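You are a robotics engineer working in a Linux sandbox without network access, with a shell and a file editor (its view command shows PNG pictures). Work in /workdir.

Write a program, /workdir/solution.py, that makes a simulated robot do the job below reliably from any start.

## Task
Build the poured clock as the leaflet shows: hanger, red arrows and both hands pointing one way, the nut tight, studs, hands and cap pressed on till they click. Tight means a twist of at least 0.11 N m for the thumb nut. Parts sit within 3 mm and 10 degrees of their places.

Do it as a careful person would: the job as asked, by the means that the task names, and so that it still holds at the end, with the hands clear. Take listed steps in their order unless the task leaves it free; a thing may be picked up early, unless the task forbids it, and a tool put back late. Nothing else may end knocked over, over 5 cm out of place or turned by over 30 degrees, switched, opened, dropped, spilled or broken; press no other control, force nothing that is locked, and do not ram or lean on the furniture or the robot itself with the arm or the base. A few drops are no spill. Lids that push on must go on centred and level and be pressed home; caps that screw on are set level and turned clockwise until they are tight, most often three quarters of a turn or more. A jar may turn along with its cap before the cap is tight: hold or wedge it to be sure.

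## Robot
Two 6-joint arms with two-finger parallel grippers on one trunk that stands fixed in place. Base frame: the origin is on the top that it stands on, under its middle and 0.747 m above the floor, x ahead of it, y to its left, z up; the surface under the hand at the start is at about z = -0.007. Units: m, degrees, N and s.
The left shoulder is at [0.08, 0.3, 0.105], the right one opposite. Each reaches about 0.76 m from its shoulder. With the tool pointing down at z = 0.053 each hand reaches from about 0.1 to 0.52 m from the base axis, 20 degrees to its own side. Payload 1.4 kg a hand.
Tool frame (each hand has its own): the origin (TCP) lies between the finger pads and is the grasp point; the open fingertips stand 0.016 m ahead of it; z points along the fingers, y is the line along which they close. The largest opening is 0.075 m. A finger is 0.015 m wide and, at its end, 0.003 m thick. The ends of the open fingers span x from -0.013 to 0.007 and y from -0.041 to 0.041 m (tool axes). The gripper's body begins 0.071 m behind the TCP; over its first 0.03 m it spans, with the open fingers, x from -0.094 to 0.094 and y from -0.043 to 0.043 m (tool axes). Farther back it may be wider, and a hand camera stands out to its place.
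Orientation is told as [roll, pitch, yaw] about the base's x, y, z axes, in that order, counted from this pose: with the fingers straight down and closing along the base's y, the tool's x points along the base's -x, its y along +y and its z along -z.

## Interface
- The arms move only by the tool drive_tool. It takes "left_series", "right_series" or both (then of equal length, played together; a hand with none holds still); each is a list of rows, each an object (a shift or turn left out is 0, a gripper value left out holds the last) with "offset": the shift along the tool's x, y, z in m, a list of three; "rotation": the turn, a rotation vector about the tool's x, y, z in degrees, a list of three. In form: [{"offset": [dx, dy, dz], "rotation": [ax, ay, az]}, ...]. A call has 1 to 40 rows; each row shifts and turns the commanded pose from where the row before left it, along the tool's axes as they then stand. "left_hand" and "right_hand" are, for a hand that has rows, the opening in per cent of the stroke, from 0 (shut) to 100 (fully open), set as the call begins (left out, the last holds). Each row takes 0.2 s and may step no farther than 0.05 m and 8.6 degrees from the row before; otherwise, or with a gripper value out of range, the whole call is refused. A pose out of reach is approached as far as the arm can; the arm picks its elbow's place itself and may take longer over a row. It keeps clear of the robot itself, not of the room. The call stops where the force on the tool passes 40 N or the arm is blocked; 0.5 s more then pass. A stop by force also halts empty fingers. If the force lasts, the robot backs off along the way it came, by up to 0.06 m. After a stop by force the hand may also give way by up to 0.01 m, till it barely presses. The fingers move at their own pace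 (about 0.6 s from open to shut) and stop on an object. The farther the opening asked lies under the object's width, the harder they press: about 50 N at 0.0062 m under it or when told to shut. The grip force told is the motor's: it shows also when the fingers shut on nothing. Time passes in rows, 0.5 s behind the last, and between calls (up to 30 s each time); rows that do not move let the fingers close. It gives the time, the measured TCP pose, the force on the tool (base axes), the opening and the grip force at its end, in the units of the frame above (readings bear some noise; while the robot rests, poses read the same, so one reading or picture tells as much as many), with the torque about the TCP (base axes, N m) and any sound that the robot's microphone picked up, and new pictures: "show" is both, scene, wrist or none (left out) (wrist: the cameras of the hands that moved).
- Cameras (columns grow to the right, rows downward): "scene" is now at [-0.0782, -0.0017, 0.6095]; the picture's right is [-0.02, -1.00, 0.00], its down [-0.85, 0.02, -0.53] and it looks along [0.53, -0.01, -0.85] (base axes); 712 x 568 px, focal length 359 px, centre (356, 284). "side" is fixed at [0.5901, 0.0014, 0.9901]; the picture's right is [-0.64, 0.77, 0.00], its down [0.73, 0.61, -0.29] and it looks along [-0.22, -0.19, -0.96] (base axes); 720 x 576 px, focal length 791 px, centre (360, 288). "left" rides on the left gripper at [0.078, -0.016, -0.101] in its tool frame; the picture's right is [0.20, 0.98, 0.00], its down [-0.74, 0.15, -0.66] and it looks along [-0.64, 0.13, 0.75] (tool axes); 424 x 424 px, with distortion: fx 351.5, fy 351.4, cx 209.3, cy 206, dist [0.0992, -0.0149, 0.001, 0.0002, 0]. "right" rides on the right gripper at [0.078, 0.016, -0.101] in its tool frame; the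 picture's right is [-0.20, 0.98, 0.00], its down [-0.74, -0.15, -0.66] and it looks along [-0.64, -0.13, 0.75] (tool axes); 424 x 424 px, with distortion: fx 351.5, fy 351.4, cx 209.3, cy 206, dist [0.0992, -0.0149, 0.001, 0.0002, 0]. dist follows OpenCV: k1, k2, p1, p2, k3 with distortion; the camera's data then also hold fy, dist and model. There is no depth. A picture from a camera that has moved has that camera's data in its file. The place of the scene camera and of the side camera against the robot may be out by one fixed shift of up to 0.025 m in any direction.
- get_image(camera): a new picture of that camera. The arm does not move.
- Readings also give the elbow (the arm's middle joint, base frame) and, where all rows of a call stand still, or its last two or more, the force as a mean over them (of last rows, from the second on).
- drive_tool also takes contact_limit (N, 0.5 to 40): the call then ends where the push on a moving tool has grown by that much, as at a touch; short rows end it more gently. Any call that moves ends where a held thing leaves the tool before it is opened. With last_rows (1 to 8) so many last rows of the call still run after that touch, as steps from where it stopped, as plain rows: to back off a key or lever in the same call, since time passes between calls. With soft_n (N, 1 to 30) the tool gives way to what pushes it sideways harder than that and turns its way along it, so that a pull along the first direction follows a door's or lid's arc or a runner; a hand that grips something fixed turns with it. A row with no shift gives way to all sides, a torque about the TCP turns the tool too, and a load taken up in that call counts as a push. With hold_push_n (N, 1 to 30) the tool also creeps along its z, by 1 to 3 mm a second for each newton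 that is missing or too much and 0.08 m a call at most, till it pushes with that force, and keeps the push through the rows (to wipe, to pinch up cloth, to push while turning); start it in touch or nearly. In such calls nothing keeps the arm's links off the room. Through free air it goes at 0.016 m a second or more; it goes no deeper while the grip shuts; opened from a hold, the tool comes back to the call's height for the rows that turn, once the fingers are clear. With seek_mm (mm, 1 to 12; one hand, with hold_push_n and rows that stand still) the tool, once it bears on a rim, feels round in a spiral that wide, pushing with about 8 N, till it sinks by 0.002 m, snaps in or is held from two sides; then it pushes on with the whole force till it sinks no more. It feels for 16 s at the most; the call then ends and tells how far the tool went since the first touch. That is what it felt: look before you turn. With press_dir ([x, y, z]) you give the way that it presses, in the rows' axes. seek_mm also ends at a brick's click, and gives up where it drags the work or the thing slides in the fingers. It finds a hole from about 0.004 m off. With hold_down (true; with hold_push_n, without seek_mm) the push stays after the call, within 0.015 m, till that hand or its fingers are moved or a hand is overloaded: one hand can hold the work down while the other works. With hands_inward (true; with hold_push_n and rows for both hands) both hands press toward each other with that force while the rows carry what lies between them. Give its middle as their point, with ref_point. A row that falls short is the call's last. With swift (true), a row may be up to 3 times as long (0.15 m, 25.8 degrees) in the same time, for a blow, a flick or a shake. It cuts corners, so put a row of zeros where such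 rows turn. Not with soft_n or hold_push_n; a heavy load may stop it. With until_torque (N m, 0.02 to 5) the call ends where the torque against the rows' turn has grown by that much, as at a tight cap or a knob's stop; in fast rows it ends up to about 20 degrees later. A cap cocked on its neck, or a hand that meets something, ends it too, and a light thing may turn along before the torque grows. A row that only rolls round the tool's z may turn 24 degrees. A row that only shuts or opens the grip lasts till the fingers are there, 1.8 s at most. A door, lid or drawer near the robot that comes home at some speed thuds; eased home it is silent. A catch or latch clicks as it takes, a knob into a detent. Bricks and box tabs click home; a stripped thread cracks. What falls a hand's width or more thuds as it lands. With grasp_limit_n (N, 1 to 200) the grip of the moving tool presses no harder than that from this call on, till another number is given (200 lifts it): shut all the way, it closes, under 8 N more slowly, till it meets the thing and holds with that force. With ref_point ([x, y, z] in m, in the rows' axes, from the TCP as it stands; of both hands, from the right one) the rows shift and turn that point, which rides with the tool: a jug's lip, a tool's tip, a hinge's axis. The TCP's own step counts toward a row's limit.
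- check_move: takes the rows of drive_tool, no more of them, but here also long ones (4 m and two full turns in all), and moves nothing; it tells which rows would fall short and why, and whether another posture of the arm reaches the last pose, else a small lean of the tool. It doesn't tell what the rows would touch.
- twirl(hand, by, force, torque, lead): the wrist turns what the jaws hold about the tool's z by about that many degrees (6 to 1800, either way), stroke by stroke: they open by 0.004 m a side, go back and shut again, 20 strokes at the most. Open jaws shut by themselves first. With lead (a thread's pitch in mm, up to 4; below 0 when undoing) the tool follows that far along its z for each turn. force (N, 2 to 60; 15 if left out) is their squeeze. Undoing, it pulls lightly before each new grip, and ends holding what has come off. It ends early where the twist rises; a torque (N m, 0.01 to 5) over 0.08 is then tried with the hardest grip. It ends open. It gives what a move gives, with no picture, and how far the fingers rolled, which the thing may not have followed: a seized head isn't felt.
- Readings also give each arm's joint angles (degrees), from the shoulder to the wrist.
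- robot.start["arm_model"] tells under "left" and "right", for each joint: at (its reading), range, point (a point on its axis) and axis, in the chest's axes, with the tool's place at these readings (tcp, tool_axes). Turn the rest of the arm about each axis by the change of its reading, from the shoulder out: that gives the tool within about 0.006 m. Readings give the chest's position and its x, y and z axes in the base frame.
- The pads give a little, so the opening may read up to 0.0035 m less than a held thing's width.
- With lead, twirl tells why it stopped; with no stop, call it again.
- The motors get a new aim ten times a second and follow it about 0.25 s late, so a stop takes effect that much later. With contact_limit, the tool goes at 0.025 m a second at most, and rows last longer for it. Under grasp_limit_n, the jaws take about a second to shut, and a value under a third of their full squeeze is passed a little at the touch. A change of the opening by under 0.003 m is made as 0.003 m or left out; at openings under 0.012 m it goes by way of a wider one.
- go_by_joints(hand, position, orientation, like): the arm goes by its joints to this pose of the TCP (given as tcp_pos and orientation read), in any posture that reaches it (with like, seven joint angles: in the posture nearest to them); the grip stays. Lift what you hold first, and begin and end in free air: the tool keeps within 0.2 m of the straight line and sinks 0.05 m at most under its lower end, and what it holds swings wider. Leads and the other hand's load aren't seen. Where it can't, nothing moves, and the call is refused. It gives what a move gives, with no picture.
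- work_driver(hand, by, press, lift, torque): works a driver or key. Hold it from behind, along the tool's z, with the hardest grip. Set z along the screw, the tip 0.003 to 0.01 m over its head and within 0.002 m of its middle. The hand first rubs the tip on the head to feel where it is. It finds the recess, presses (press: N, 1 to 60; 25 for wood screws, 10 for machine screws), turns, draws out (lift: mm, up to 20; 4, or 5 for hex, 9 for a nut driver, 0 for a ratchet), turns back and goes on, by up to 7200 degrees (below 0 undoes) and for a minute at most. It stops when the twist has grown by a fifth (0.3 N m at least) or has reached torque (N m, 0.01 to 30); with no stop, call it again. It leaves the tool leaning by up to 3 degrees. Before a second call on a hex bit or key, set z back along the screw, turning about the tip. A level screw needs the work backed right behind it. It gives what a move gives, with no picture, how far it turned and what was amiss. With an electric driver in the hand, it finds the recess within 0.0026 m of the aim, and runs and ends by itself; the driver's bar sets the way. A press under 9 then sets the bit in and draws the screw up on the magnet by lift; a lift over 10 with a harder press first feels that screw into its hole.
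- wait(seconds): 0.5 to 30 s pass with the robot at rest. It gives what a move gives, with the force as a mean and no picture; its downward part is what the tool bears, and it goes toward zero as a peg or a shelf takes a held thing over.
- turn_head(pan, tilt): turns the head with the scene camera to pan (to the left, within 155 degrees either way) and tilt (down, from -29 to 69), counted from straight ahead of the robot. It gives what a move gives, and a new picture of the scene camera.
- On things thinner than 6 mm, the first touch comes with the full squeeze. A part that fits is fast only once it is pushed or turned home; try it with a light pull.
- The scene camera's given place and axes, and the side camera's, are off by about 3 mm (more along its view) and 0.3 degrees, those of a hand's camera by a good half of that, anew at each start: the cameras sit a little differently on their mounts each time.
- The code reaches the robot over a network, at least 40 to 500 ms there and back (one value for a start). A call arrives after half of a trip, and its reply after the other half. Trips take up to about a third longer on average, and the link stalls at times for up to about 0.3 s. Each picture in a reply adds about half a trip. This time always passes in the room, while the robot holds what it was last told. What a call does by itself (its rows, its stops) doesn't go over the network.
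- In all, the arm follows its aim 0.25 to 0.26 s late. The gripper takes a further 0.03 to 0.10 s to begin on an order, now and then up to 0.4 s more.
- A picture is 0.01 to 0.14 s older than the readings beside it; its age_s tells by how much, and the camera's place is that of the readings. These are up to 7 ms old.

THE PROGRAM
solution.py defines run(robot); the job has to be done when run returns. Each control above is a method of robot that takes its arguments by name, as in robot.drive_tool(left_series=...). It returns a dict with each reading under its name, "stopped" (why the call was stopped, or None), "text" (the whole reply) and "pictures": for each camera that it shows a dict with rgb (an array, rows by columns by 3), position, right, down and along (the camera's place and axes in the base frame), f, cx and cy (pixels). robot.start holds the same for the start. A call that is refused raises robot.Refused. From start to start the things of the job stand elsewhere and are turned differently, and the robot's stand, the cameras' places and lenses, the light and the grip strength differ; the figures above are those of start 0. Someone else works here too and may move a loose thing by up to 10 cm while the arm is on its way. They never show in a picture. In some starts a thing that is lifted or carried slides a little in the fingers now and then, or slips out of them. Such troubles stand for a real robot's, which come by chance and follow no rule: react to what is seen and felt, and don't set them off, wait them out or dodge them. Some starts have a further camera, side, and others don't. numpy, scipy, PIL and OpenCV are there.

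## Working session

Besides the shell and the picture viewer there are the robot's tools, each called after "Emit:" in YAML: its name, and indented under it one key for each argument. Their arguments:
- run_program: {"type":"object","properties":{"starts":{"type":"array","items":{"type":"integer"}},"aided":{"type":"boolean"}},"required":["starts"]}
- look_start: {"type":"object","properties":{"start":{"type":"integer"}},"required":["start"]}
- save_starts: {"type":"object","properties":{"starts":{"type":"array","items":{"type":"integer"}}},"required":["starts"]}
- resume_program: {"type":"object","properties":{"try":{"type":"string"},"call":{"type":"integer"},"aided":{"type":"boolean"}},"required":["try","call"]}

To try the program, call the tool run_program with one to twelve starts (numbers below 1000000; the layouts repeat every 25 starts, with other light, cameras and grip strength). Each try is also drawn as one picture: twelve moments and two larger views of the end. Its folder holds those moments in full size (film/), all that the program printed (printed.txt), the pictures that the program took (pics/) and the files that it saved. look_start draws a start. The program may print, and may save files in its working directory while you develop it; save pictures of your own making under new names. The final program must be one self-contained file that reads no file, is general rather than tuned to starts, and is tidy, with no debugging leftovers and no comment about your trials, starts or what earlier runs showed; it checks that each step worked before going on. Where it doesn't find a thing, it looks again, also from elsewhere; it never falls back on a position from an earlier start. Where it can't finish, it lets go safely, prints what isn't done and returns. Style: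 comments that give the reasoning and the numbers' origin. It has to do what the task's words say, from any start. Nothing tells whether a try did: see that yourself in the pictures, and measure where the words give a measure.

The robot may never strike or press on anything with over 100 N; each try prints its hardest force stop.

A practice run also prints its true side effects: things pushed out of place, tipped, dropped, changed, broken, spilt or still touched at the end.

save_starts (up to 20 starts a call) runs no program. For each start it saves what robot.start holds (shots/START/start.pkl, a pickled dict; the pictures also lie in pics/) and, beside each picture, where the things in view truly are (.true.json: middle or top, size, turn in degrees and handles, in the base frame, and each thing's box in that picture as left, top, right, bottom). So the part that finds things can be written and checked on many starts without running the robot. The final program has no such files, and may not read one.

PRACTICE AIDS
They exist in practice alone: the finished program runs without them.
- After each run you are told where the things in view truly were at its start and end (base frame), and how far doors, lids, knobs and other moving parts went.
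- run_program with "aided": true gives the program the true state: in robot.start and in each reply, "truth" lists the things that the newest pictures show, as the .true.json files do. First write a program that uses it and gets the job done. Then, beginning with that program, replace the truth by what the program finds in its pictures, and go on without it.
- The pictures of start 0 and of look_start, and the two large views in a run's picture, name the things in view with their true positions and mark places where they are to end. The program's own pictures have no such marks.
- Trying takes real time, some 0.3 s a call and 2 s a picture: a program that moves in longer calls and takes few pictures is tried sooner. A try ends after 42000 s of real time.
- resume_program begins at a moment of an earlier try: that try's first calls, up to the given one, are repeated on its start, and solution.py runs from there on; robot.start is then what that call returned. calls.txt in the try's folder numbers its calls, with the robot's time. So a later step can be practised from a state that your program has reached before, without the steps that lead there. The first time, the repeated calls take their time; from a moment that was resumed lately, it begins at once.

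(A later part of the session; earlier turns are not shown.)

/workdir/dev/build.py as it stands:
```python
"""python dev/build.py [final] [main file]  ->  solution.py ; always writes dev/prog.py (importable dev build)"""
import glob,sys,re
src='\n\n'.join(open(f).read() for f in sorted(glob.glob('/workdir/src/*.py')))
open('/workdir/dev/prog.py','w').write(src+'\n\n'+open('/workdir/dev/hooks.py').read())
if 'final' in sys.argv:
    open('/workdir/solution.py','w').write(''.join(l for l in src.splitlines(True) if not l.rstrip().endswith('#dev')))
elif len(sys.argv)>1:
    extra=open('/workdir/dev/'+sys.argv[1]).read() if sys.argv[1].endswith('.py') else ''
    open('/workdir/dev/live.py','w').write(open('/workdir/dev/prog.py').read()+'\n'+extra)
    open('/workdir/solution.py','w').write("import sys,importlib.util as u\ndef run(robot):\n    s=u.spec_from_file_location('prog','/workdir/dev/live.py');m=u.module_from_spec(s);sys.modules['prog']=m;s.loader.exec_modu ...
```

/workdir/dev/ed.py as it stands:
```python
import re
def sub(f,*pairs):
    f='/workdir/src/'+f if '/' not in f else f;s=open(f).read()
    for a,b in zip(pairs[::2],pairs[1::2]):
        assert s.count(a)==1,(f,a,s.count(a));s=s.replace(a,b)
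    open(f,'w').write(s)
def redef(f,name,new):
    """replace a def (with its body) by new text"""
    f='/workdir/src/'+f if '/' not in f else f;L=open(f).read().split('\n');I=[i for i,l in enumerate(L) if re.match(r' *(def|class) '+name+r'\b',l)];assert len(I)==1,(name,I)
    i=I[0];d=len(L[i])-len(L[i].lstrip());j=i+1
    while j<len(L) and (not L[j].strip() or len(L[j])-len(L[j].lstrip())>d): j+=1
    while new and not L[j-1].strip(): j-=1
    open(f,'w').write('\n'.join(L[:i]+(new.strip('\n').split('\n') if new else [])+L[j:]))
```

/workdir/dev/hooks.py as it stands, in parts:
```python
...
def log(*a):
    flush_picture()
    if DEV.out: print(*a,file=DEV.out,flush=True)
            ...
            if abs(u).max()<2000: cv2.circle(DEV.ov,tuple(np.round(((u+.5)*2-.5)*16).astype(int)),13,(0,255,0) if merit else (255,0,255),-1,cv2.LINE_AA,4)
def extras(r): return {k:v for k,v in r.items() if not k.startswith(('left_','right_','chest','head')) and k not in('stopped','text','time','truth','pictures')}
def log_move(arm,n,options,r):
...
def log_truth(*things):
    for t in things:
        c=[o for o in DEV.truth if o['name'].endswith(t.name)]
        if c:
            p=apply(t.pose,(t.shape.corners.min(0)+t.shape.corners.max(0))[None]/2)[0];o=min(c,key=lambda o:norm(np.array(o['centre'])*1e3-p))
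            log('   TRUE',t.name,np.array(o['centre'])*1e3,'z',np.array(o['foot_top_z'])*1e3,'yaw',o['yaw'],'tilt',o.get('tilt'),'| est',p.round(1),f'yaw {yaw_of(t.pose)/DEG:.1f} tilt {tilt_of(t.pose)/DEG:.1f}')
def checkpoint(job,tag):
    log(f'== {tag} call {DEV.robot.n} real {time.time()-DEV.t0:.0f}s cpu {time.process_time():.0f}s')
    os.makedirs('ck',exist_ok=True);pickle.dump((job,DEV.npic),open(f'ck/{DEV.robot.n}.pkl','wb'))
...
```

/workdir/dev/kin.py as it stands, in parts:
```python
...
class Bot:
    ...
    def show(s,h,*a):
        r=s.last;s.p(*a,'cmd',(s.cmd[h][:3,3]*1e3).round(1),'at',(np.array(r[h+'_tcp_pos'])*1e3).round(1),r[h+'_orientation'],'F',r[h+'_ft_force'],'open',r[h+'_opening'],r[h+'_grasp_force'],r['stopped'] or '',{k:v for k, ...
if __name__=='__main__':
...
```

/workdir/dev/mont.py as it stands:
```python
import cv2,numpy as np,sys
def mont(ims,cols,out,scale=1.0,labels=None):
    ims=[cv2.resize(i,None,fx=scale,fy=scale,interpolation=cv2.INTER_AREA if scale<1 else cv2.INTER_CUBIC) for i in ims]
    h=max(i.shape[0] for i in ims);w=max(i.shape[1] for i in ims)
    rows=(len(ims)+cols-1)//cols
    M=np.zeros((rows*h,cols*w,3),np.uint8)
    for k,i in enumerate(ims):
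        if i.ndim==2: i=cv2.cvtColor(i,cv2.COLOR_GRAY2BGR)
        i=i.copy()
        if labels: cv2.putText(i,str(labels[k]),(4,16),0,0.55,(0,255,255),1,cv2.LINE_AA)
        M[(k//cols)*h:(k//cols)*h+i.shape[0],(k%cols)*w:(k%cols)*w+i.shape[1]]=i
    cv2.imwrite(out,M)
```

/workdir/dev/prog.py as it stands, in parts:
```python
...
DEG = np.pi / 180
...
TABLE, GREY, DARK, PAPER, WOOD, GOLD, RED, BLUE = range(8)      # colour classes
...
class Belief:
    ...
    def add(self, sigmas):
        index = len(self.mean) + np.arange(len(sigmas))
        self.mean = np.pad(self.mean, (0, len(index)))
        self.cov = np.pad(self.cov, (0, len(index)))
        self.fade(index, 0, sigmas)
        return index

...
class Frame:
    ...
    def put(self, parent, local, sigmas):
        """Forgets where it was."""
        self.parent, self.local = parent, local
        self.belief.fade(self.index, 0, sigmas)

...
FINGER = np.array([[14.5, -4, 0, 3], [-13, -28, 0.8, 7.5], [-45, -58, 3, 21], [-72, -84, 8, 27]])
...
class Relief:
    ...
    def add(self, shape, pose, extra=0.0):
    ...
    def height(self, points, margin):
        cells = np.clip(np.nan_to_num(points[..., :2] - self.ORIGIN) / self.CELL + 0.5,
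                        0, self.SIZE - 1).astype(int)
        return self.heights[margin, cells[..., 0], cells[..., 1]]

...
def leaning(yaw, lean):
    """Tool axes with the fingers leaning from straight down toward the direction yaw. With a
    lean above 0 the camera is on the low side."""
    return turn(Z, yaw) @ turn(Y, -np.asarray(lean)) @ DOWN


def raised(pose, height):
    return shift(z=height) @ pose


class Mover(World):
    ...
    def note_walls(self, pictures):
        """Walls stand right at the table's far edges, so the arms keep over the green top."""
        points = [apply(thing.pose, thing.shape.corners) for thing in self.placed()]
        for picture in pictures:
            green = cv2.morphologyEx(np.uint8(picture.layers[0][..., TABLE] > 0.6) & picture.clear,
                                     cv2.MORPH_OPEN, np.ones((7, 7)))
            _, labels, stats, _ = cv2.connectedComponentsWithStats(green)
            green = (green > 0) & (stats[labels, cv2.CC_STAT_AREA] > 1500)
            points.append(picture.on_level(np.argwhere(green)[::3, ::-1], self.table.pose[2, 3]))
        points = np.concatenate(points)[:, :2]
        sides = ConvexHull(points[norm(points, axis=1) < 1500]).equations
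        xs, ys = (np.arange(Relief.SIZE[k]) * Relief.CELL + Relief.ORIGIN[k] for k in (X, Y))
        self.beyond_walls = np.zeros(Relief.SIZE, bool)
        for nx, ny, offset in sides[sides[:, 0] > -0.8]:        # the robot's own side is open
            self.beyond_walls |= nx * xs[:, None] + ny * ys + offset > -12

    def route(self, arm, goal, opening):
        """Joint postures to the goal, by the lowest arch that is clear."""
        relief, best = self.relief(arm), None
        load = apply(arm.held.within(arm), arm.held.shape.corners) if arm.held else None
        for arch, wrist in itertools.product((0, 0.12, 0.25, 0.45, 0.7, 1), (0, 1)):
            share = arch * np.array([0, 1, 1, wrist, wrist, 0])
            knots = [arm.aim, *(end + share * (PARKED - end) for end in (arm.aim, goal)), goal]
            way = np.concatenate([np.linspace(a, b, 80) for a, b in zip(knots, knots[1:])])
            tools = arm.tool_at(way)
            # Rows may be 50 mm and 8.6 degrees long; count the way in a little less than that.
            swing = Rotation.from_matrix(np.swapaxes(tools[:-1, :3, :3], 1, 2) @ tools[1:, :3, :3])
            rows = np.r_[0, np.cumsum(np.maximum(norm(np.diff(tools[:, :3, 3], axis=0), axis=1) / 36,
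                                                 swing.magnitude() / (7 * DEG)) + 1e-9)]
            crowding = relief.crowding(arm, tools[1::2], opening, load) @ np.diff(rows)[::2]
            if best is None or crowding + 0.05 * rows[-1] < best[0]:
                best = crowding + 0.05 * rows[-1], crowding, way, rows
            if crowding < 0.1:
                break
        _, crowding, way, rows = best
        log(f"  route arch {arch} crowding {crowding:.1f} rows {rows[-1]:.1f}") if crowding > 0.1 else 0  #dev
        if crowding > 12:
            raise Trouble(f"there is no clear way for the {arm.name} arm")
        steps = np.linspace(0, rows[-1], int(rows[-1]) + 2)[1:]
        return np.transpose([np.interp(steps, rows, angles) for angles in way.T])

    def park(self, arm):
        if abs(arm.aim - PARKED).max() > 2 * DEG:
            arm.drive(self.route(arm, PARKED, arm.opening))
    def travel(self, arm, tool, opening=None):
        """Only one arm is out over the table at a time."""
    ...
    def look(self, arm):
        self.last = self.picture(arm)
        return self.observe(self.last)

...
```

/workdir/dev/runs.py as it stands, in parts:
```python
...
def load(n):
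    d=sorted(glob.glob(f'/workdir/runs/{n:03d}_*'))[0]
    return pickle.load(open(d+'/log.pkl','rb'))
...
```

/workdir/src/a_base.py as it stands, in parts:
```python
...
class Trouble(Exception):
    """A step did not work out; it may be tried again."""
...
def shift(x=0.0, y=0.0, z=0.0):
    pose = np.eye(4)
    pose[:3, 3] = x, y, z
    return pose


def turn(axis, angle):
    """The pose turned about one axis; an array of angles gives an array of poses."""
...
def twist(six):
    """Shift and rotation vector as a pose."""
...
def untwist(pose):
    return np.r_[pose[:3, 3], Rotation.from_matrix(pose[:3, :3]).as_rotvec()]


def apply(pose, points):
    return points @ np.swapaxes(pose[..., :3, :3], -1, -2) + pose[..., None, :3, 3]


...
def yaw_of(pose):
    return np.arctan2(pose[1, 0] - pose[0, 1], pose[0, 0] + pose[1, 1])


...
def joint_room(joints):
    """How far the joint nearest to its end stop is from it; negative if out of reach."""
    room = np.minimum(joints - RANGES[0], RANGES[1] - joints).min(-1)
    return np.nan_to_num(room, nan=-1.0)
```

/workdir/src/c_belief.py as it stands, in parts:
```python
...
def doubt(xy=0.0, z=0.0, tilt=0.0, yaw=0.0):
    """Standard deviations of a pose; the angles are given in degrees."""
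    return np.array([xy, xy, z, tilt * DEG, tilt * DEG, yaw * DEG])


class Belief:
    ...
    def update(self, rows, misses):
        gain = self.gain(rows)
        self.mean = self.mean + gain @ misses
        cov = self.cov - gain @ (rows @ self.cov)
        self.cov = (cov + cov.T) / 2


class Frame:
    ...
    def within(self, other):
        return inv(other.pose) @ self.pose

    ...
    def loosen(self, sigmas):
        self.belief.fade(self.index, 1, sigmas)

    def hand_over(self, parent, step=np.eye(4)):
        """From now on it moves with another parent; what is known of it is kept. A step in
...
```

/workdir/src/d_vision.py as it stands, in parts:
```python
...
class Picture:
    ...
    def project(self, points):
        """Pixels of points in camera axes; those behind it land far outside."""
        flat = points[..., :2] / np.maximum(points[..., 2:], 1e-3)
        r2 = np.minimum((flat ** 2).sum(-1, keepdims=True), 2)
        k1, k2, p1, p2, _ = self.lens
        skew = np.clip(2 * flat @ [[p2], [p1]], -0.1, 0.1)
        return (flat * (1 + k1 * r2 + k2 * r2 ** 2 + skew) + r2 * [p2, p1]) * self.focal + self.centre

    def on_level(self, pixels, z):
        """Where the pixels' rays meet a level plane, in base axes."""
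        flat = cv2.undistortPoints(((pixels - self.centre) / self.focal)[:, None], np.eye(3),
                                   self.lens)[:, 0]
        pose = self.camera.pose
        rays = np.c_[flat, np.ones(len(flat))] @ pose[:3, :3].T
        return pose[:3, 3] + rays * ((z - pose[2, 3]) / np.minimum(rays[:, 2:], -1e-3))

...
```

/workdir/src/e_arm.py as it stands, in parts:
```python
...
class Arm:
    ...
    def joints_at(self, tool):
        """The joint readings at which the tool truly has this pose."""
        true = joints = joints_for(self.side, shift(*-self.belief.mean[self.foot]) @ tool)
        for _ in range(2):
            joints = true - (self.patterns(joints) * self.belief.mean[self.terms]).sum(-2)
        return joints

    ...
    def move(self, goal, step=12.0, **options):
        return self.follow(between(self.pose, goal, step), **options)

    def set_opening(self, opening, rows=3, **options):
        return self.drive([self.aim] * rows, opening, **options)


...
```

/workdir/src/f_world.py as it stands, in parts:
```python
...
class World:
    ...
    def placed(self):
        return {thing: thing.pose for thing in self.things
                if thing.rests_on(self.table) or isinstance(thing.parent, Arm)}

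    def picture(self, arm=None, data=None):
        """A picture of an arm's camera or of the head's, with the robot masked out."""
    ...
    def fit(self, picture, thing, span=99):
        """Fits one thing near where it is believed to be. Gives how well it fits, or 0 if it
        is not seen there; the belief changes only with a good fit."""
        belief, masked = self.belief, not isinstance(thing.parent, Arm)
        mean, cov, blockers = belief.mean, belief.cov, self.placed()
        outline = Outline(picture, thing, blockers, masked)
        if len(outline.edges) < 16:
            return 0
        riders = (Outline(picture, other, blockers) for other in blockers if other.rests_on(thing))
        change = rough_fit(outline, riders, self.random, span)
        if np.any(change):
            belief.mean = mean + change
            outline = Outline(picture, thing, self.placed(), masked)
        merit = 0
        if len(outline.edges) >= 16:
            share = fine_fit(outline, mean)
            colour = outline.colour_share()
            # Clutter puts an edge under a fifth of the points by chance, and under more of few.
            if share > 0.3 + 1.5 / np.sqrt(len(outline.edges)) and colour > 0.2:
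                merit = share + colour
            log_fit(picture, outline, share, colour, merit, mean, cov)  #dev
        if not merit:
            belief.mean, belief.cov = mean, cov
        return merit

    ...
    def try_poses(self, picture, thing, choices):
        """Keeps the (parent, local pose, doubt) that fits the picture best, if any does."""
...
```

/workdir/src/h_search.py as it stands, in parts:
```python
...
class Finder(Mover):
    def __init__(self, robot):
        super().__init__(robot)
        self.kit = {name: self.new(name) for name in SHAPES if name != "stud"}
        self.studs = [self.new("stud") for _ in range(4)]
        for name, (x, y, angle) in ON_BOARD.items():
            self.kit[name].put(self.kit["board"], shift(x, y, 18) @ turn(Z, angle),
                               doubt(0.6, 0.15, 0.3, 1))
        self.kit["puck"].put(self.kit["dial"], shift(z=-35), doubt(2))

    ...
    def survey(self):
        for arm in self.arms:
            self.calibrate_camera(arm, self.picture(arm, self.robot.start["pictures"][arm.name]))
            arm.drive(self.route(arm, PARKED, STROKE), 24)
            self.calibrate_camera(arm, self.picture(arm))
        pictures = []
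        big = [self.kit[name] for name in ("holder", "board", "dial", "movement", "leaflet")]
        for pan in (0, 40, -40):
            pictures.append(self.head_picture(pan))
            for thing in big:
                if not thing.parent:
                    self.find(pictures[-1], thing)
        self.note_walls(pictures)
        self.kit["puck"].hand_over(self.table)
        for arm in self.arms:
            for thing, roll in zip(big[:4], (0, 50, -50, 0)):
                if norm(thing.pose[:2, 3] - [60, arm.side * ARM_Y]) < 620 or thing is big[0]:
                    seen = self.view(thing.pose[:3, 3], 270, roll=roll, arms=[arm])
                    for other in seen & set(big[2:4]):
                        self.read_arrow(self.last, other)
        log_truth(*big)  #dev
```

```bash
cd /workdir/runs; d=$(ls -d * | tail -1); echo $d; cat $d/log.txt
```

```text
007_start7
   p1:  fing(182 0.98 0.5 m2.6)
  c1 l 9r at [271.8 301.1 392.6] lag [-2.1  0.7  1. ] F [ 0. -1.  3.] op 23.8 {'left_hand': 32.0}  {"left joints allow a turn about the tool's z of": [130.0, -130.0]}
   p2:  fing(189 0.97 0.5 m1.4)
   p3:  fing(183 0.99 0.5 m1.8)
  c3 r 9r at [ 268.9 -301.3  393.8] lag [ 0.8 -0.5 -0.2] F [-1. -0. -3.] op 23.8 {'right_hand': 32.0}  {"right joints allow a turn about the tool's z of": [130.0, -130.0]}
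   p4:  fing(188 0.95 0.5 m0.5)
   p5:  hold(320 0.96 1.0 m1.1) hold(318 0.61 0.7 m1.0) hold(306 0.52 0.6 m0.3) hold(304 0.61 0.6 m0.4) boar(452 0.94 1.0 m0.6) boar(437 0.73 1.0 m0.4) boar!(386 0.29 0.5 m0.6) boar(409 0.39 0.7 m0.2) dial(177 0.86 0.8 m0.9) dial(181 0.82 0.4 m0.4) dial(180 0.82 0.4 m0.4) dial(178 0.79 0.5 m0.4) move(83 0.94 0.8 m0.6) move!(99 0.37 0.4 m0.3) move!(88 0.27 0.5 m0.1) move!(91 0.33 0.5 m0.1) leaf(238 0.80 0.6 m4.1) leaf!(193 0.38 0.6 m1.5) leaf!(146 0.36 0.5 m0.9) leaf!(206 0.26 0.5 m1.2)
  c8 l 12r at [298.6  75.  133.3] lag [-0.9 -0.4 -3.4] F [ 1. -0.  1.] op 75.0 {'left_hand': 100.0}  {"left joints allow a turn about the tool's z of": [120.0, -120.0]}
   p6:  hold(391 0.97 0.9 m1.6) boar(23 0.96 0.5 m2.1)
  c10 l 10r at [ 340.6 -121.   107.8] lag [-2.3  0.1 -0.1] F [ 3. -4.  0.] op 75.0 {'left_hand': 100.0}  {"left joints allow a turn about the tool's z of": [70.0, -30.0]}
   p7:  boar(406 0.91 0.9 m1.4) hang!(158 0.92 0.0 m0.8) hour(85 0.95 0.3 m1.3) rubb(78 0.91 1.0 m0.3) minu(55 0.84 0.9 m0.7) stee!(44 0.75 0.1 m0.3)
  c12 l 20r at [234.7 221.5 165. ] lag [-0.3  0.9  0.2] F [ 0. -1.  1.] op 75.0 {'left_hand': 100.0}  {"left joints allow a turn about the tool's z of": [190.0, -70.0]}
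   p8:  dial(337 0.92 1.0 m2.4) hold(35 0.63 0.5 m1.8)
  c14 l 16r at [116.  162.4 131.5] lag [-1.2 -0.3 -0.8] F [ 1. -0.  1.] op 75.0 {'left_hand': 100.0}  {"left joints allow a turn about the tool's z of": [130.0, -130.0]}
   p9:  boar(297 0.94 0.9 m1.6) hold(205 0.87 0.9 m0.3) move(165 0.93 0.9 m1.4) hang!(57 0.88 0.1 m1.5) thum(25 0.72 0.7 m0.6) dial(31 0.74 0.5 m1.0) rubb(29 0.93 0.4 m0.6) stee!(20 0.80 0.1 m0.5)
  c16 l 12r at [270.7 303.9 390.8] lag [-0.1  0.5 -1.2] F [1. 0. 3.] op 75.0   {"left joints allow a turn about the tool's z of": [130.0, -130.0]}
  c17 r 14r at [292.4  19.2 132.5] lag [ 0.3  1.7 -3.1] F [-0.  0. -0.] op 74.4 {'right_hand': 100.0}  {"right joints allow a turn about the tool's z of": [120.0, -120.0]}
   p10:  hold(441 0.95 1.0 m1.1)
  c19 r 11r at [ 275.6 -178.9  131. ] lag [ 1.1 -1.8 -0.5] F [1. 0. 0.] op 74.4 {'right_hand': 100.0}  {"right joints allow a turn about the tool's z of": [70.0, -180.0]}
   p11:  boar(470 0.95 0.9 m1.6) thum(92 0.96 1.0 m0.3) minu(81 0.88 0.8 m0.9) hang(73 0.93 0.7 m1.0) hour(65 0.97 0.9 m0.8) stee(50 0.98 0.9 m0.2)
  c21 r 16r at [250.7 167.2 145.7] lag [-0.9  0.9 -2. ] F [-1. -3. -1.] op 74.4 {'right_hand': 100.0}  {"right joints allow a turn about the tool's z of": [130.0, -110.0]}
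   p12:  dial(327 0.95 0.9 m1.9)
  c23 r 6r at [124.2  57.7 131.8] lag [-2.  -0.7 -0.1] F [0. 1. 1.] op 74.4 {'right_hand': 100.0}  {"right joints allow a turn about the tool's z of": [120.0, -120.0]}
   p13:  move(179 0.91 0.9 m2.5) dial(127 0.96 0.9 m1.1) hold(123 0.93 0.8 m2.8)
   TRUE holder [336.  43.  12.] z [-4. 29.] yaw 177.0 tilt 0 | est [332.7  44.3  12.1] yaw 177.0 tilt 0.1
   TRUE board [ 328. -208.    8.] z [-4. 21.] yaw -87.0 tilt 0 | est [ 323.7 -206.7    8.1] yaw -87.1 tilt 0.1
   TRUE dial [278. 254.  33.] z [31. 36.] yaw -174.0 tilt 0 | est [275.4 256.2  33.5] yaw -173.6 tilt 0.0
   TRUE movement [144. 110.  24.] z [-4. 53.] yaw -157.0 tilt 0 | est [140.4 112.1  24.7] yaw -157.1 tilt 0.0
== surveyed call 24 real 34s cpu 7s
left [[-0.55 -0.09 -0.19  0.42 -2.11 -0.37]
 [ 0.    0.03  0.09  0.18  0.16 -0.  ]
 [-0.15  0.11  0.09 -0.07 -0.41  0.14]
 [ 0.02  0.15  0.38 -0.03 -0.03 -0.06]] [-1.25 -0.88  0.03] [ 1.28  2.35 -1.76]
right [[-0.44  0.26  0.    1.47 -1.21 -0.13]
 [ 0.    0.01  0.11  0.01  0.11 -0.  ]
 [-0.2   0.   -0.39 -0.01 -0.28  0.35]
 [-0.13  0.03 -0.02 -0.01 -0.01 -0.02]] [ 2.74 -0.59  0.29] [-0.72 -0.29 -2.91]
table -4.221156095597532 head [-11.76  12.23 -12.92]
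end 24 calls 13 pictures real 34s cpu 7s
```

```bash
cd /workdir/src
python - <<'E'
import sys;sys.path.insert(0,'/workdir/dev')
from ed import *
sub('f_world.py',"""            # Clutter puts an edge under a fifth of the points by chance, and under more of few.
            if share > 0.3 + 1.5 / np.sqrt(len(outline.edges)) and colour > 0.2:""",
"""            # Clutter puts an edge under a third of the points by chance, and under more of few.
            if share + 0.3 * min(colour, 0.6) > 0.65 + 1.3 / np.sqrt(len(outline.edges)):""")
sub('/workdir/dev/hooks.py',"('left_','right_','chest','head')","('left_','right_','chest','head','left j','right j')")
sub('h_search.py',"""        log_truth(*big)  #dev
""","""        for picture in pictures:
            self.note_specks(picture)
        self.find_knobs()
        log_truth(*big, *(t for t in self.studs + [self.kit["cap"]] if t.parent))  #dev

    def note_specks(self, picture):
        \"\"\"Notes where the picture shows gold or red of a stud's size that is not accounted for.\"\"\"
        relief, view = self.relief(), inv(picture.camera.pose)
        known = np.concatenate([np.c_[apply(pose, thing.shape.spots[:, :3]), thing.shape.spots[:, 3:]]
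                                for thing, pose in self.placed().items()])
        for name, kind in (("stud", GOLD), ("cap", RED)):
            member = picture.layers[0][..., kind] * picture.clear
            count, labels, _, centres = cv2.connectedComponentsWithStats(np.uint8(member > 0.3))
            areas = np.bincount(labels.ravel(), member.ravel())
            others = picture.project(apply(view, known[(known[:, 3] == kind) & (known[:, 4] > 0), :3]))
            for k in np.flatnonzero(areas[1:] > 1.5) + 1:
                ray = picture.on_level(centres[[k] * 23], self.table.pose[2, 3] + np.c_[52:6:-2])
                point = ray[np.argmax(ray[:, 2] - 9.1 < relief.height(ray, 0))]
                width = 12 * picture.focal[0] / apply(view, point[None])[0, 2]
                size = areas[k] / width ** 2
                if (0.08 < size < 3.5 and norm(point) < 1100
                        and (norm(others - centres[k], axis=1) > width).all()):
                    self.specks.append((abs(np.log(size)) + (point[2] > 25), name, point))

    def support(self, point, without):
        \"\"\"What a small thing at this place lies on, and the height of that.\"\"\"
        best = self.table, self.table.pose[2, 3]
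        for thing, pose in self.placed().items():
            if thing.name in ("holder", "board", "dial", "puck", "movement") and thing is not without:
                for planes, corners in thing.shape.solids:
                    top = corners[:, 2].max()
                    inside = planes @ [*apply(inv(pose), point[None])[0, :2], top - 1, 1]
                    if inside.max() < 0 and pose[2, 3] + top > best[1]:
                        best = thing, pose[2, 3] + top
        return best

    def find_knobs(self):
        self.specks.sort(key=lambda speck: speck[0])
        log("specks", [(round(a, 1), b, c.round()) for a, b, c in self.specks])  #dev
        while self.specks:
            _, name, point = self.specks.pop(0)
            self.specks = [s for s in self.specks if s[1] != name or norm(s[2] - point) > 12]
            wanted = [thing for thing in self.things if thing.name == name and not thing.parent]
            if wanted:
                self.view(point, 190, 50)
                parent, z = self.support(point, None)
                self.try_poses(self.last, wanted[0], [
                    (parent, inv(parent.pose) @ shift(*point[:2], z), doubt(8, 0.15, 0.3))])
""","""        self.kit["puck"].put(""","""        self.specks = []
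        self.kit["puck"].put(""")
E
cat > i_handling.py <<'E'
# ------------------------------------------------------------------ taking and setting down

# For each part: its width between the pads, how far down (from its underside) the fingertips
# may reach at both ends of its way, and the step in degrees between the ways to take it.
HOLDS = {"movement": (56, 7, 90), "hanger": (22, -3, 180), "rubber washer": (24, -2.5, 10),
         "steel washer": (20, -3, 10), "thumb nut": (22.5, 1, 10), "stud": (12, 7, 10),
         "hour hand": (15, 0.5, 180), "minute hand": (15, 1.5, 180), "cap": (12, 3, 10),
         "dial": (5, 0, 5)}
ROUND = ("rubber washer", "steel washer", "thumb nut", "stud", "cap")
TIP = FINGER[0, 0]
# The dial is wider than the stroke, so it is pinched at its rim with the hand on its side.
# Its near edge is lifted so far that the gripper's body clears the table, and no more than
# its hole allows on the shaft.
DIAL_ROCK = 3.5 * DEG


def rocked(yaw):
    """Tips the dial on the far edge of its support, seen by a hand that points toward yaw."""
    return turn(Z, yaw) @ shift(38) @ turn(Y, DIAL_ROCK) @ shift(-38) @ turn(Z, -yaw)


def grips(name):
    """The tool's poses in a part's axes as [lean, way round], and a cost for each lean."""
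    _, low, step = HOLDS[name]
    yaws = np.arange(0, 360, step) * DEG
    if name == "dial":
        level = shift(-68, 0, 2.5) @ leaning(0, np.pi / 2) @ turn(Z, [[np.pi / 2], [-np.pi / 2]])
        return rocked(yaws) @ turn(Z, yaws) @ level, np.zeros(2)
    if name.endswith("hand"):           # the round hub may be taken a little askew of the blade
        yaws = np.add.outer(yaws, np.arange(-20, 21, 10) * DEG).ravel()
    leans = np.arange(-35, 56, 5) * DEG
    # The part's axis meets the fingers' end near its lower corner when they lean.
    across = np.clip(1.5 + 8 * leans, -2, 5)
    ends = twist(np.c_[-across, 0 * leans, -TIP - 2 * abs(np.sin(leans)), np.zeros((len(leans), 3))])
    return (shift(z=low) @ leaning(yaws, leans[:, None]) @ ends[:, None],
            (leans / (30 * DEG)) ** 2)


def gap_for(name):
    return HOLDS[name][0] + (25 if name == "dial" else 11)


class Handler(Finder):
    def awkwardness(self, arm, tools, part, lift, relief):
        """Cost of working at these tool poses and up to lift over them; inf if impossible."""
        flat = tools.reshape(-1, 4, 4)
        joints = arm.joints_at(np.array([flat, raised(flat, lift)]))
        room = joint_room(joints).min(0)
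        fine = room > 2.5 * DEG
        cost = np.full(len(flat), np.inf)
        if fine.any():
            crowding = relief.crowding(arm, flat[fine], gap_for(part.name))
            stretch = np.exp(-(joints[0, fine, 2] - 15 * DEG) / (8 * DEG))
            cost[fine] = (np.where(crowding >= 10, np.inf, 0.7 * crowding) + 3 * stretch
                          + 2 * np.exp(-room[fine] / (4 * DEG))
                          + 0.1 * (joints[0, fine, 4:] ** 2).sum(1))
        return cost.reshape(tools.shape[:-2])

    def grip_costs(self, part, poses, lift):
        """[arm, pose, lean, way round]; a round part may be turned any way, so there the
        best way stands for all."""
        tools = np.array(poses)[:, None, None] @ grips(part.name)[0]
        without = [part, self.kit["puck"], self.kit["holder"]] if part.name == "dial" else [part]
        return np.array([self.awkwardness(arm, tools, part, lift, self.relief(arm, without))
                         for arm in self.arms])

    def plan(self, part, target, lift):
        """The arm and the grip to bring a part to the target pose."""
        tools, lean_cost = grips(part.name)
        here = self.grip_costs(part, [part.pose], 30)[:, 0]
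        there = self.grip_costs(part, [raised(target, 5)], lift)[:, 0]
        if part.name in ROUND:
            there = there.min(-1, keepdims=True)
        cost = here + there + lean_cost[:, None]
        side, lean, way = np.unravel_index(cost.argmin(), cost.shape)
        log("plan", part.name, side, lean, way, cost.min(), np.isfinite(here).sum((1, 2)), np.isfinite(there).sum((1, 2)))  #dev
        if not np.isfinite(cost.min()):
            raise Trouble(f"no hand can bring the {part.name} to its place")
        return self.arms[side], tools[lean, way]

    def close_in(self, arm, goal, tolerance, tries=4):
        """Moves and looks until the tool is within the tolerance of goal()."""
        for _ in range(tries):
            arm.move(goal())
            seen = self.look(arm)
            miss = goal()[:3, 3] - arm.pose[:3, 3]
            log("   miss", miss)  #dev
            if (abs(miss) < tolerance).all():
                break
        return seen

    def take(self, part, arm, grip):
        self.travel(arm, raised(part.pose @ grip, 30), gap_for(part.name) + 12)
        if part not in self.look(arm):
            raise Trouble(f"the {part.name} is not where it was")
        arm.move(raised(part.pose @ grip, 11), opening=gap_for(part.name))
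        self.look(arm)
        self.close_in(arm, lambda: part.pose @ grip, (1.2, 1.2, 0.7))
        self.grasp(part, arm)
        arm.move(raised(arm.pose, 28), 5)
        if part not in self.look(arm):
            raise Trouble(f"the {part.name} is not in the fingers")
        log("   in hand", untwist(inv(grip) @ arm.seen_from_part(part)) if 0 else untwist(grip @ part.within(arm)) * [1, 1, 1, 57, 57, 57])  #dev

    def grasp(self, part, arm):
        width = HOLDS[part.name][0]
        arm.set_opening(width - 2.5 if part.name == "rubber washer" else 0)
        if not width - 4.5 < arm.opening < width + 2.5:
            raise Trouble(f"the fingers did not close on the {part.name}")
        if isinstance(part.parent, Thing):
            part.parent.loosen(doubt(0.5, 0, 0, 0.3))
        part.hand_over(arm)
        arm.held = part
        self.square_up(part, arm)

    def square_up(self, part, arm):
        """The closing pads push the part to their middle and turn its faces along theirs."""
        local = part.within(arm)
        across = local[1, :3]               # the closing direction in the part's axes
        middle = np.array([0, 0, 2.5 if part.name == "dial" else max(HOLDS[part.name][1] + 3, 1)])
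        if part.name in ("dial", "movement", "hanger"):
            face = np.round(across)
        else:
            face = across * [1, 1, 0] / norm(across[:2])
        step = shift(*middle) @ twist(np.r_[0, 0, 0, np.cross(face, across)]) @ shift(*-middle)
        part.hand_over(arm, shift(*-across * (local @ [*middle, 1])[1]) @ step)
        part.loosen(doubt(0.3, 0.25, 1, 1))
        rows = np.zeros((3, len(self.belief.mean)))
        others = np.linalg.svd([face])[2][1:] if part.name == "dial" else [np.cross(face, [0, 0, 1]), (0, 0, part.name in ("movement", "hanger"))]
        rows[:, part.index] = [np.r_[face, np.cross(middle, face)] / 0.1,
                               *(np.r_[0, 0, 0, axis] / (0.3 * DEG) for axis in others)]
        spread = self.belief.cov[np.ix_(part.index, part.index)]
        self.belief.cov[np.ix_(part.index, part.index)] = spread + 25 * np.outer(np.r_[face, 0, 0, 0], np.r_[face, 0, 0, 0])
        self.belief.update(rows, np.zeros(3))
E
cd ../dev; cat > m1.py <<'E'
def main(robot,j):
    if not j: j=Handler(robot);j.survey();checkpoint(j,'surveyed')
    H=j.kit['holder']
    for name,z,ledges in(('movement',12,[6.2]),('hanger',29,[40,21.6,16.1]),('rubber washer',30.2,[38.8,20.4,14.9])):
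        p=j.kit[name];arm,grip=j.plan(p,H.pose@shift(z=z),ledges[0]+15);j.take(p,arm,grip);log_truth(p);checkpoint(j,'held '+name)
        spin=0
        if name in ROUND:
            A=np.arange(0,360,5)*DEG;spin=A[j.awkwardness(arm,H.pose@shift(z=z+5)@turn(Z,A)@inv(p.within(arm)),p,ledges[0]+15,j.relief(arm)).argmin()]
        goal=lambda h:H.pose@shift(z=z+h)@turn(Z,spin)@inv(p.within(arm))
        if name!='movement': M=j.kit['movement'];goal=lambda h:M.pose@shift(z=z-12+h)@turn(Z,spin)@inv(p.within(arm))
        j.travel(arm,goal(ledges[0]+18));j.look(arm)
        for l in ledges: j.close_in(arm,lambda:goal(l+2.5),(.5,.5,1.5) if l<25 else 1.5)
        for h in np.r_[ledges[-1]-3:2:-5,1,-1]:
            arm.move(goal(h),2);j.look(arm);log('   h',h,goal(0)[:3,3]-arm.pose[:3,3]);log_truth(p)
        p.hand_over(H if name=='movement' else M);arm.held=None
        arm.set_opening(gap_for(name));L=p.within(p.parent);p.put(p.parent,shift(z=12 if name=='movement' else z-12)@turn(Z,yaw_of(L)),doubt(.4,.1,.1,1.5))
        arm.move(raised(arm.pose,55),8,fresh=True);j.look(arm);log_truth(p);checkpoint(j,'put '+name)
E
python build.py m1.py
```

```text
(no output)
```

Emit:
run_program:
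  starts: [7]
  aided: true

```text
start 7: the program ran to its end; ended at 134 s after 85 calls; force stops 0; side effects: clock board is still touched; clock hanger is still touched; picture: runs/008_start7/film.png
truly, at the start (base frame, m): clock holder middle [0.336, 0.043, 0.012], turned 177.0 degrees; clock movement middle [0.144, 0.11, 0.024], turned -157.0 degrees; steel hanger middle [0.378, -0.145, 0.014], turned -87.0 degrees; rubber washer middle [0.24, -0.152, 0.015], turned -177.0 degrees; poured dial middle [0.278, 0.254, 0.033], turned -174.0 degrees; steel washer middle [0.242, -0.202, 0.015], turned -177.0 degrees; thumb nut middle [0.245, -0.252, 0.018], turned -177.0 degrees; hour stud middle [0.177, -0.104, 0.003], turned -33.0 degrees; hour stud middle [0.191, -0.219, 0.003], turned 3.0 degrees; hour stud middle [0.474, -0.099, 0.003], turned -26.0 degrees; hour stud middle [0.248, -0.332, 0.003], turned -30.0 degrees; hour hand middle [0.399, -0.209, 0.017], turned 93.0 degrees; minute hand middle [0.388, -0.259, 0.017], turned 93.0 degrees; red cap middle [0.144, -0.146, 0.002], turned -157.0 degrees; parts board middle [0.328, -0.208, 0.008], turned -87.0 degrees; leaflet middle [0.612, 0.135, 0.128], turned -92.0 degrees
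truly, at the end (base frame, m): clock holder middle [0.336, 0.043, 0.012], turned 177.0 degrees; clock movement middle [0.336, 0.055, 0.036], turned 177.0 degrees; steel hanger middle [0.38, -0.145, 0.014], turned -87.0 degrees; rubber washer middle [0.24, -0.152, 0.015], turned -177.0 degrees; poured dial middle [0.278, 0.254, 0.033], turned -174.0 degrees; steel washer middle [0.242, -0.202, 0.015], turned -177.0 degrees; thumb nut middle [0.245, -0.252, 0.018], turned -177.0 degrees; hour stud middle [0.177, -0.104, 0.003], turned -33.0 degrees; hour stud middle [0.191, -0.219, 0.003], turned 3.0 degrees; hour stud middle [0.474, -0.099, 0.003], turned -26.0 degrees; hour stud middle [0.248, -0.332, 0.003], turned -30.0 degrees; hour hand middle [0.4, -0.209, 0.017], turned 93.0 degrees; minute hand middle [0.388, -0.26, 0.017], turned 93.0 degrees; red cap middle [0.144, -0.146, 0.002], turned -157.0 degrees; parts board middle [0.328, -0.208, 0.008], turned -87.0 degrees; leaflet middle [0.612, 0.135, 0.128], turned -92.0 degrees
Traceback (most recent call last):
  File "/workdir/dev/live.py", line 1490, in dev_run
    try: main(DEV.robot,job)
         ~~~~^^^^^^^^^^^^^^^
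  File "/workdir/dev/live.py", line 1500, in main
    p=j.kit[name];arm,grip=j.plan(p,H.pose@shift(z=z),ledges[0]+15);j.take(p,arm,grip);log_truth(p);checkpoint(j,'held '+name)
                                                                    ~~~~~~^^^^^^^^^^^^
  File "/workdir/dev/live.py", line 1396, in take
    self.grasp(part, arm)
    ~~~~~~~~~~^^^^^^^^^^^
  File "/workdir/dev/live.py", line 1406, in grasp
    raise Trouble(f"the fingers did not close on the {part.name}")
prog.Trouble: the fingers did not close on the hanger
```

```bash
cd /workdir/runs; d=$(ls -d * | tail -1); echo $d; sed -n '/specks/,$p' $d/log.txt | cut -c1-230
```

```text
008_start7
specks [(np.float64(0.0), 'stud', array([828., 118.,   2.])), (np.float64(0.0), 'stud', array([ 244., -332.,    2.])), (np.float64(0.0), 'stud', array([471., -99.,   2.])), (np.float64(0.1), 'stud', array([ 174., -104.,    2.])), 
  c25 r 15r at [ 271.8 -299.1  385.4] lag [-1.3 -0.5  0.2] F [ 1.  1. -2.] op 74.6   
  c26 l 13r at [544.8 141.8 163.2] lag [ 1.6 -1.5 -3.4] F [-2.  0.  0.] op 75.0 {'left_hand': 100.0}  
   p14: 
  c28 l 17r at [ 223.9 -287.    54.6] lag [-0.2 -3.3 -3.2] F [ 1. -2.  0.] op 75.0 {'left_hand': 100.0}  
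   p15:  thum(110 0.84 1.0 m1.3) boar(106 0.93 0.8 m2.5) stud(41 0.73 0.9 m0.2)
  c30 l 10r at [449.1 -80.7  65.3] lag [-1.1  2.  -3. ] F [-2.  1.  0.] op 75.0 {'left_hand': 100.0}  
   p16:  hang(57 0.89 0.2 m1.6) boar(37 0.97 0.8 m1.6) stud(44 0.84 1.0 m0.2)
  c32 l 10r at [160.8 -76.5  62.9] lag [-0.7  0.3  1.8] F [ 1. -3. -0.] op 75.0 {'left_hand': 100.0}  
   p17:  boar(311 0.92 0.9 m1.2) hang(45 0.87 0.1 m1.9) rubb(51 0.98 0.8 m0.7) thum(47 0.85 0.6 m0.7) stee!(30 0.83 0.1 m0.5) stud!(23 0.83 0.3 m0.9) stud(40 0.88 1.0 m0.2)
  c34 l 5r at [ 169.3 -192.9   65.1] lag [-0.9  0.5 -3. ] F [-1.  6. -1.] op 75.0 {'left_hand': 100.0}  
   p18:  boar(263 0.93 0.9 m1.0) rubb(85 0.94 0.8 m1.8) thum(68 0.94 1.0 m1.2) stee!(42 0.74 0.1 m0.2) hour(36 0.75 0.9 m1.1) stud(28 0.75 0.7 m0.2) stud(43 0.88 1.0 m0.2)
  c36 l 8r at [ 132.1 -115.5   64.1] lag [-2.1  0.6 -2.4] F [-1. -0.  0.] op 75.0 {'left_hand': 100.0}  
   p19:  boar(217 0.89 0.9 m0.6) rubb(65 1.00 0.8 m0.2) stud(46 0.89 1.0 m0.3) thum(39 0.97 0.6 m0.5) stud(32 0.81 0.9 m1.4) stud!(21 0.76 0.5 m0.7) minu(18 1.00 0.7 m0.4) cap(35 1.00 0.9 m0.1)
   TRUE holder [336.  43.  12.] z [-4. 29.] yaw 177.0 tilt 0 | est [333.   44.1  12. ] yaw 176.9 tilt 0.0
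   TRUE board [ 328. -208.    8.] z [-4. 21.] yaw -87.0 tilt 0 | est [ 323.6 -207.1    7.9] yaw -87.1 tilt 0.1
   TRUE dial [278. 254.  33.] z [31. 36.] yaw -174.0 tilt 0 | est [275.9 256.6  33.3] yaw -173.7 tilt 0.1
   TRUE movement [144. 110.  24.] z [-4. 53.] yaw -157.0 tilt 0 | est [140.5 112.3  24.5] yaw -157.2 tilt 0.0
   TRUE stud [ 248. -332.    3.] z [-4.  9.] yaw -30.0 tilt 0 | est [ 243.2 -332.1    2.4] yaw 0.0 tilt 0.1
   TRUE stud [474. -99.   3.] z [-4.  9.] yaw -26.0 tilt 0 | est [470.3 -98.5   2.4] yaw 0.0 tilt 0.0
   TRUE stud [ 177. -104.    3.] z [-4.  9.] yaw -33.0 tilt 0 | est [ 173.1 -103.4    2.4] yaw 0.0 tilt 0.0
   TRUE stud [ 191. -219.    3.] z [-4.  9.] yaw 3.0 tilt 0 | est [ 186.7 -218.9    2.5] yaw 0.0 tilt 0.0
   TRUE cap [ 144. -146.    2.] z [-4.  8.] yaw -157.0 tilt 0 | est [ 139.2 -145.6    1.6] yaw 0.0 tilt 0.0
== surveyed call 37 real 49s cpu 8s
plan movement 0 7 2 0.22590758414587278 [29 14] [29 29]
  c38 l 23r at [141.2 112.3  47.8] lag [ 0.4  1.3 -1.5] F [0. 1. 0.] op 75.0 {'left_hand': 100.0}  
   p20:  move(238 0.82 1.0 m2.4) hold(43 0.74 0.8 m0.3) dial(48 0.92 0.7 m1.4) puck!(22 0.50 0.5 m2.7)
  c40 l 3r at [142.  112.4  28.7] lag [-1.3  0.4 -2.8] F [0. 0. 0.] op 67.0 {'left_hand': 89.33333333333333}  
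   p21:  move(260 0.76 0.9 m1.6) hold(33 0.73 0.7 m0.5)
  c42 l 3r at [141.5 113.6  15.5] lag [-1.4 -0.3 -1.9] F [ 1. -1.  1.] op 67.0   
   p22:  move(263 0.77 0.8 m1.1) hold!(24 0.62 0.7 m0.4)
   miss [ 0.05 -0.96  1.08]
  c44 l 2r at [141.2 113.8  14.6] lag [-1.1 -1.6  0.7] F [-1.  1. -0.] op 67.0   
   p23:  move(267 0.77 0.8 m1.3) hold!(23 0.65 0.7 m0.6)
   miss [ 0.47 -1.49  1.82]
  c46 l 2r at [140.9 111.1  16.9] lag [-0.2 -0.7  1.2] F [ 1. -1.  0.] op 67.0   
   p24:  move(266 0.79 0.8 m1.0) hold!(26 0.62 0.7 m0.2)
   miss [ 0.59  1.37 -0.3 ]
  c48 l 2r at [142.3 112.   16.9] lag [0.1 0.9 0.7] F [ 0. -0. -0.] op 67.0   
   p25:  move(261 0.76 0.9 m0.5) hold!(26 0.62 0.7 m1.1)
   miss [-0.34  0.79 -0.54]
  c50 l 3r at [142.2 111.8  17. ] lag [-0.1  0.9  0.6] F [ 1. -1. -0.] op 55.2 {'left_hand': 0.0}  
  c51 l 7r at [141.4 114.1  43.3] lag [ 1.  -1.7  2.9] F [-0. -0. -1.] op 55.2   
   p26:  move(266 0.81 0.8 m1.3) hold(23 0.78 0.5 m0.6) dial(20 0.85 0.7 m1.0)
   in hand [ 0.12 -0.11 -0.52 -0.15 -0.59  0.1 ]
   TRUE movement [143. 112.  51.] z [22. 79.] yaw -157.0 tilt 0 | est [139.8 113.9  50.1] yaw -157.2 tilt 1.1
== held movement call 52 real 63s cpu 9s
  c53 l 7r at [335.8  57.9  52.7] lag [ 0.7  0.6 -0.8] F [-1.  0. -1.] op 55.2   
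   p27:  move(263 0.77 0.9 m0.7) hold(171 0.94 0.9 m2.0)
  c55 l 3r at [335.6  55.5  37.7] lag [-1.7  0.5 -2.5] F [1. 1. 1.] op 55.2   
   p28:  move(264 0.73 0.8 m0.5) hold(163 0.96 0.8 m1.9)
   miss [-1.54  0.1  -1.25]
  c57 l 2r at [332.9  57.3  34.7] lag [-0.5 -1.7  2.4] F [ 1. -1. -1.] op 55.2   
   p29:  move(259 0.66 0.9 m0.3) hold(170 0.91 0.8 m1.2)
   miss [ 1.15 -1.18  2.78]
  c59 l 2r at [333.6  55.9  37.6] lag [-0.  -1.9  3.3] F [-4.  2. -2.] op 55.2   
   p30:  move(259 0.71 0.9 m0.3) hold(166 0.96 0.8 m1.5)
   miss [-0.01  0.86 -0.75]
  c61 l 2r at [336.1  55.7  38.8] lag [-1.1 -0.   1.1] F [-1.  0.  0.] op 55.2   
   p31:  move(259 0.74 0.8 m0.3) hold(166 0.98 0.8 m1.3)
   miss [-0.48  0.23 -0.68]
  c63 l 5r at [334.9  56.8  32.5] lag [-1.5 -0.5 -1.9] F [-3.  0. -1.] op 55.2   
   p32:  move(259 0.70 0.8 m0.3) hold(163 0.98 0.7 m0.9)
   h 3.2 [ 0.03  0.27 -3.86]
   TRUE movement [335.  55.  41.] z [12. 70.] yaw 177.0 tilt 1 | est [333.4  56.3  39.7] yaw 177.0 tilt 0.2
  c65 l 3r at [334.7  56.2  29.5] lag [-1.3  0.2 -1.5] F [ 0.  0. -0.] op 55.2   
   p33:  move(231 0.74 0.8 m0.3) hold(164 0.95 0.7 m0.5)
   h 1.0 [-0.01  0.26 -0.6 ]
   TRUE movement [335.  55.  38.] z [ 9. 67.] yaw 177.0 tilt 1 | est [333.4  56.3  36.5] yaw 176.8 tilt 0.2
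  c67 l 2r at [335.1  56.9  28.6] lag [-1.2  0.3 -2.1] F [ 1. -0.  0.] op 55.2   
   p34:  move(232 0.69 0.8 m0.2) hold(167 0.96 0.7 m0.7)
   h -1.0 [-0.09 -0.05  0.29]
   TRUE movement [335.  55.  37.] z [ 8. 66.] yaw 177.0 tilt 1 | est [333.5  56.7  35.6] yaw 176.8 tilt 0.2
  c69 l 3r at [335.2  57.   28.7] lag [-1.5 -0.2 -2. ] F [ 1. -1.  0.] op 67.0 {'left_hand': 89.33333333333333}  
  c70 l 8r at [336.6  58.8  81.7] lag [0.1 0.2 3.7] F [-0. -0. -2.] op 67.0   
   p35:  hold(252 0.93 0.9 m1.1) move(193 0.82 0.9 m1.4)
   TRUE movement [336.  55.  36.] z [ 8. 65.] yaw 177.0 tilt 0 | est [332.9  56.7  36. ] yaw 176.9 tilt 0.0
== put movement call 71 real 82s cpu 11s
plan hanger 1 9 1 1.2256430407725514 [ 4 27] [13 17]
  c72 l 13r at [265.6 304.7 396.5] lag [-1.9  1.1 -0.3] F [ 0. -1.  3.] op 67.0   
  c73 r 16r at [ 350.1 -143.7   57. ] lag [-0.8  0.4 -3.2] F [ 1. -0.  1.] op 44.6 {'right_hand': 60.0}  
   p36:  hold(218 0.94 1.0 m1.6) hang(164 0.85 0.7 m1.9) boar(132 0.97 0.9 m2.9) move(107 0.74 0.7 m1.0) stud(41 0.88 1.0 m1.6)
  c75 r 3r at [ 349.9 -145.    37.2] lag [-0.3 -1.3 -3.6] F [1. 1. 0.] op 32.6 {'right_hand': 44.0}  
   p37:  hang(157 0.88 0.4 m1.3) hold(150 0.96 0.9 m0.8) boar(143 0.99 0.9 m1.9) move(51 0.78 0.7 m1.4) stud(26 0.81 0.9 m0.4)
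  c77 r 2r at [ 349.9 -145.    30.4] lag [-0.7 -1.6 -7.9] F [0. 0. 4.] op 32.4   
   p38:  hang(149 0.88 0.3 m1.1) boar(151 0.93 0.9 m1.2) hold(135 0.94 0.9 m0.8) move(40 0.82 0.8 m1.2) stud(22 0.77 0.8 m1.0) hour!(17 0.65 0.4 m1.8)
   miss [ 0.29 -0.16 -4.34]
  c79 r 2r at [ 350.4 -145.7   29.9] lag [ -0.7  -1.5 -11.9] F [-1.  1.  7.] op 32.4   
   p39:  boar(151 0.96 0.9 m1.6) hang(151 0.83 0.3 m0.9) hold(134 0.94 0.9 m0.7) move(38 0.84 0.8 m0.9) stud(25 0.80 0.8 m0.7) hour!(16 0.75 0.3 m1.5)
   miss [ 0.27 -0.2  -4.26]
  c81 r 2r at [ 350.  -144.9   30. ] lag [ -0.4  -2.  -15.9] F [-1. -1.  8.] op 32.4   
   p40:  hang(158 0.89 0.3 m0.9) boar(151 0.94 0.9 m0.6) hold(137 0.93 0.9 m0.6) move(36 0.78 0.8 m0.8) stud(25 0.80 0.9 m0.8) hour!(16 0.69 0.4 m1.6)
   miss [ 0.25 -0.19 -4.24]
  c83 r 2r at [ 350.3 -145.    29.9] lag [ -0.4  -2.2 -20. ] F [-0.  1. 13.] op 32.2   
   p41:  hang(157 0.87 0.3 m1.2) boar(152 0.93 0.9 m0.6) hold(137 0.93 0.9 m0.6) move(34 0.79 0.8 m0.9) stud(26 0.85 0.9 m0.5) hour!(17 0.82 0.3 m1.5)
   miss [ 0.24 -0.17 -4.19]
  c85 r 3r at [ 350.5 -144.9   30.4] lag [ -0.7  -2.3 -20.3] F [-0.  1. 14.] op 5.0 {'right_hand': 0.0}  
Traceback (most recent call last):
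  File "/workdir/dev/live.py", line 1490, in dev_run
    try: main(DEV.robot,job)
         ~~~~^^^^^^^^^^^^^^^
  File "/workdir/dev/live.py", line 1500, in main
    p=j.kit[name];arm,grip=j.plan(p,H.pose@shift(z=z),ledges[0]+15);j.take(p,arm,grip);log_truth(p);checkpoint(j,'held '+name)
                                                                    ~~~~~~^^^^^^^^^^^^
  File "/workdir/dev/live.py", line 1396, in take
    self.grasp(part, arm)
    ~~~~~~~~~~^^^^^^^^^^^
  File "/workdir/dev/live.py", line 1406, in grasp
    raise Trouble(f"the fingers did not close on the {part.name}")
prog.Trouble: the fingers did not close on the hanger

end 85 calls 41 pictures real 103s cpu 12s
```

```bash
cd /workdir/dev; cat > ov.py <<'E'
"""ov.py RUN "pics" [cols] [scale] [x0,y0,x1,y1] [raw]"""
import sys,glob,cv2,pickle,numpy as np
from mont import mont
a=sys.argv;d=sorted(glob.glob(f'/workdir/runs/{a[1]}' if '_' in a[1] else '/workdir/runs/*'))[-1];I=list(eval(a[2]))
if 'raw' in a:
    import prog
    ims=[cv2.resize((255*(pickle.load(open(f'{d}/ov/{i:03d}.pkl','rb'))[2]['rgb'][...,::-1]/255.)**.75).astype(np.uint8),None,fx=2,fy=2,interpolation=cv2.INTER_CUBIC) for i in I]
else: ims=[cv2.imread(f'{d}/ov/{i:03d}.jpg') for i in I]
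if len(a)>5 and a[5]!='raw': x0,y0,x1,y1=[2*v for v in eval(a[5])];ims=[i[y0:y1,x0:x1] for i in ims]
mont(ims,int(a[3]) if len(a)>3 else 3,'/workdir/v/a.png',float(a[4]) if len(a)>4 else .6,I)
E
cat > L <<'E'
#!/bin/bash
# L RUN from-pattern [to-pattern] [width]
d=$(ls -d /workdir/runs/$1 | tail -1); sed -n "/$2/,/${3:-^end}/p" $d/log.txt | sed "s/{'\(left\|right\)_hand': [0-9.]*}//; s/  */ /g; s/\[ /[/g; s/\. / /g; s/\.\]/]/g" | cut -c1-${4:-170}
E
chmod +x L; python ov.py . "[37,38,32]" 3 .8 0,0,424,330
```

```text
(no output)
```

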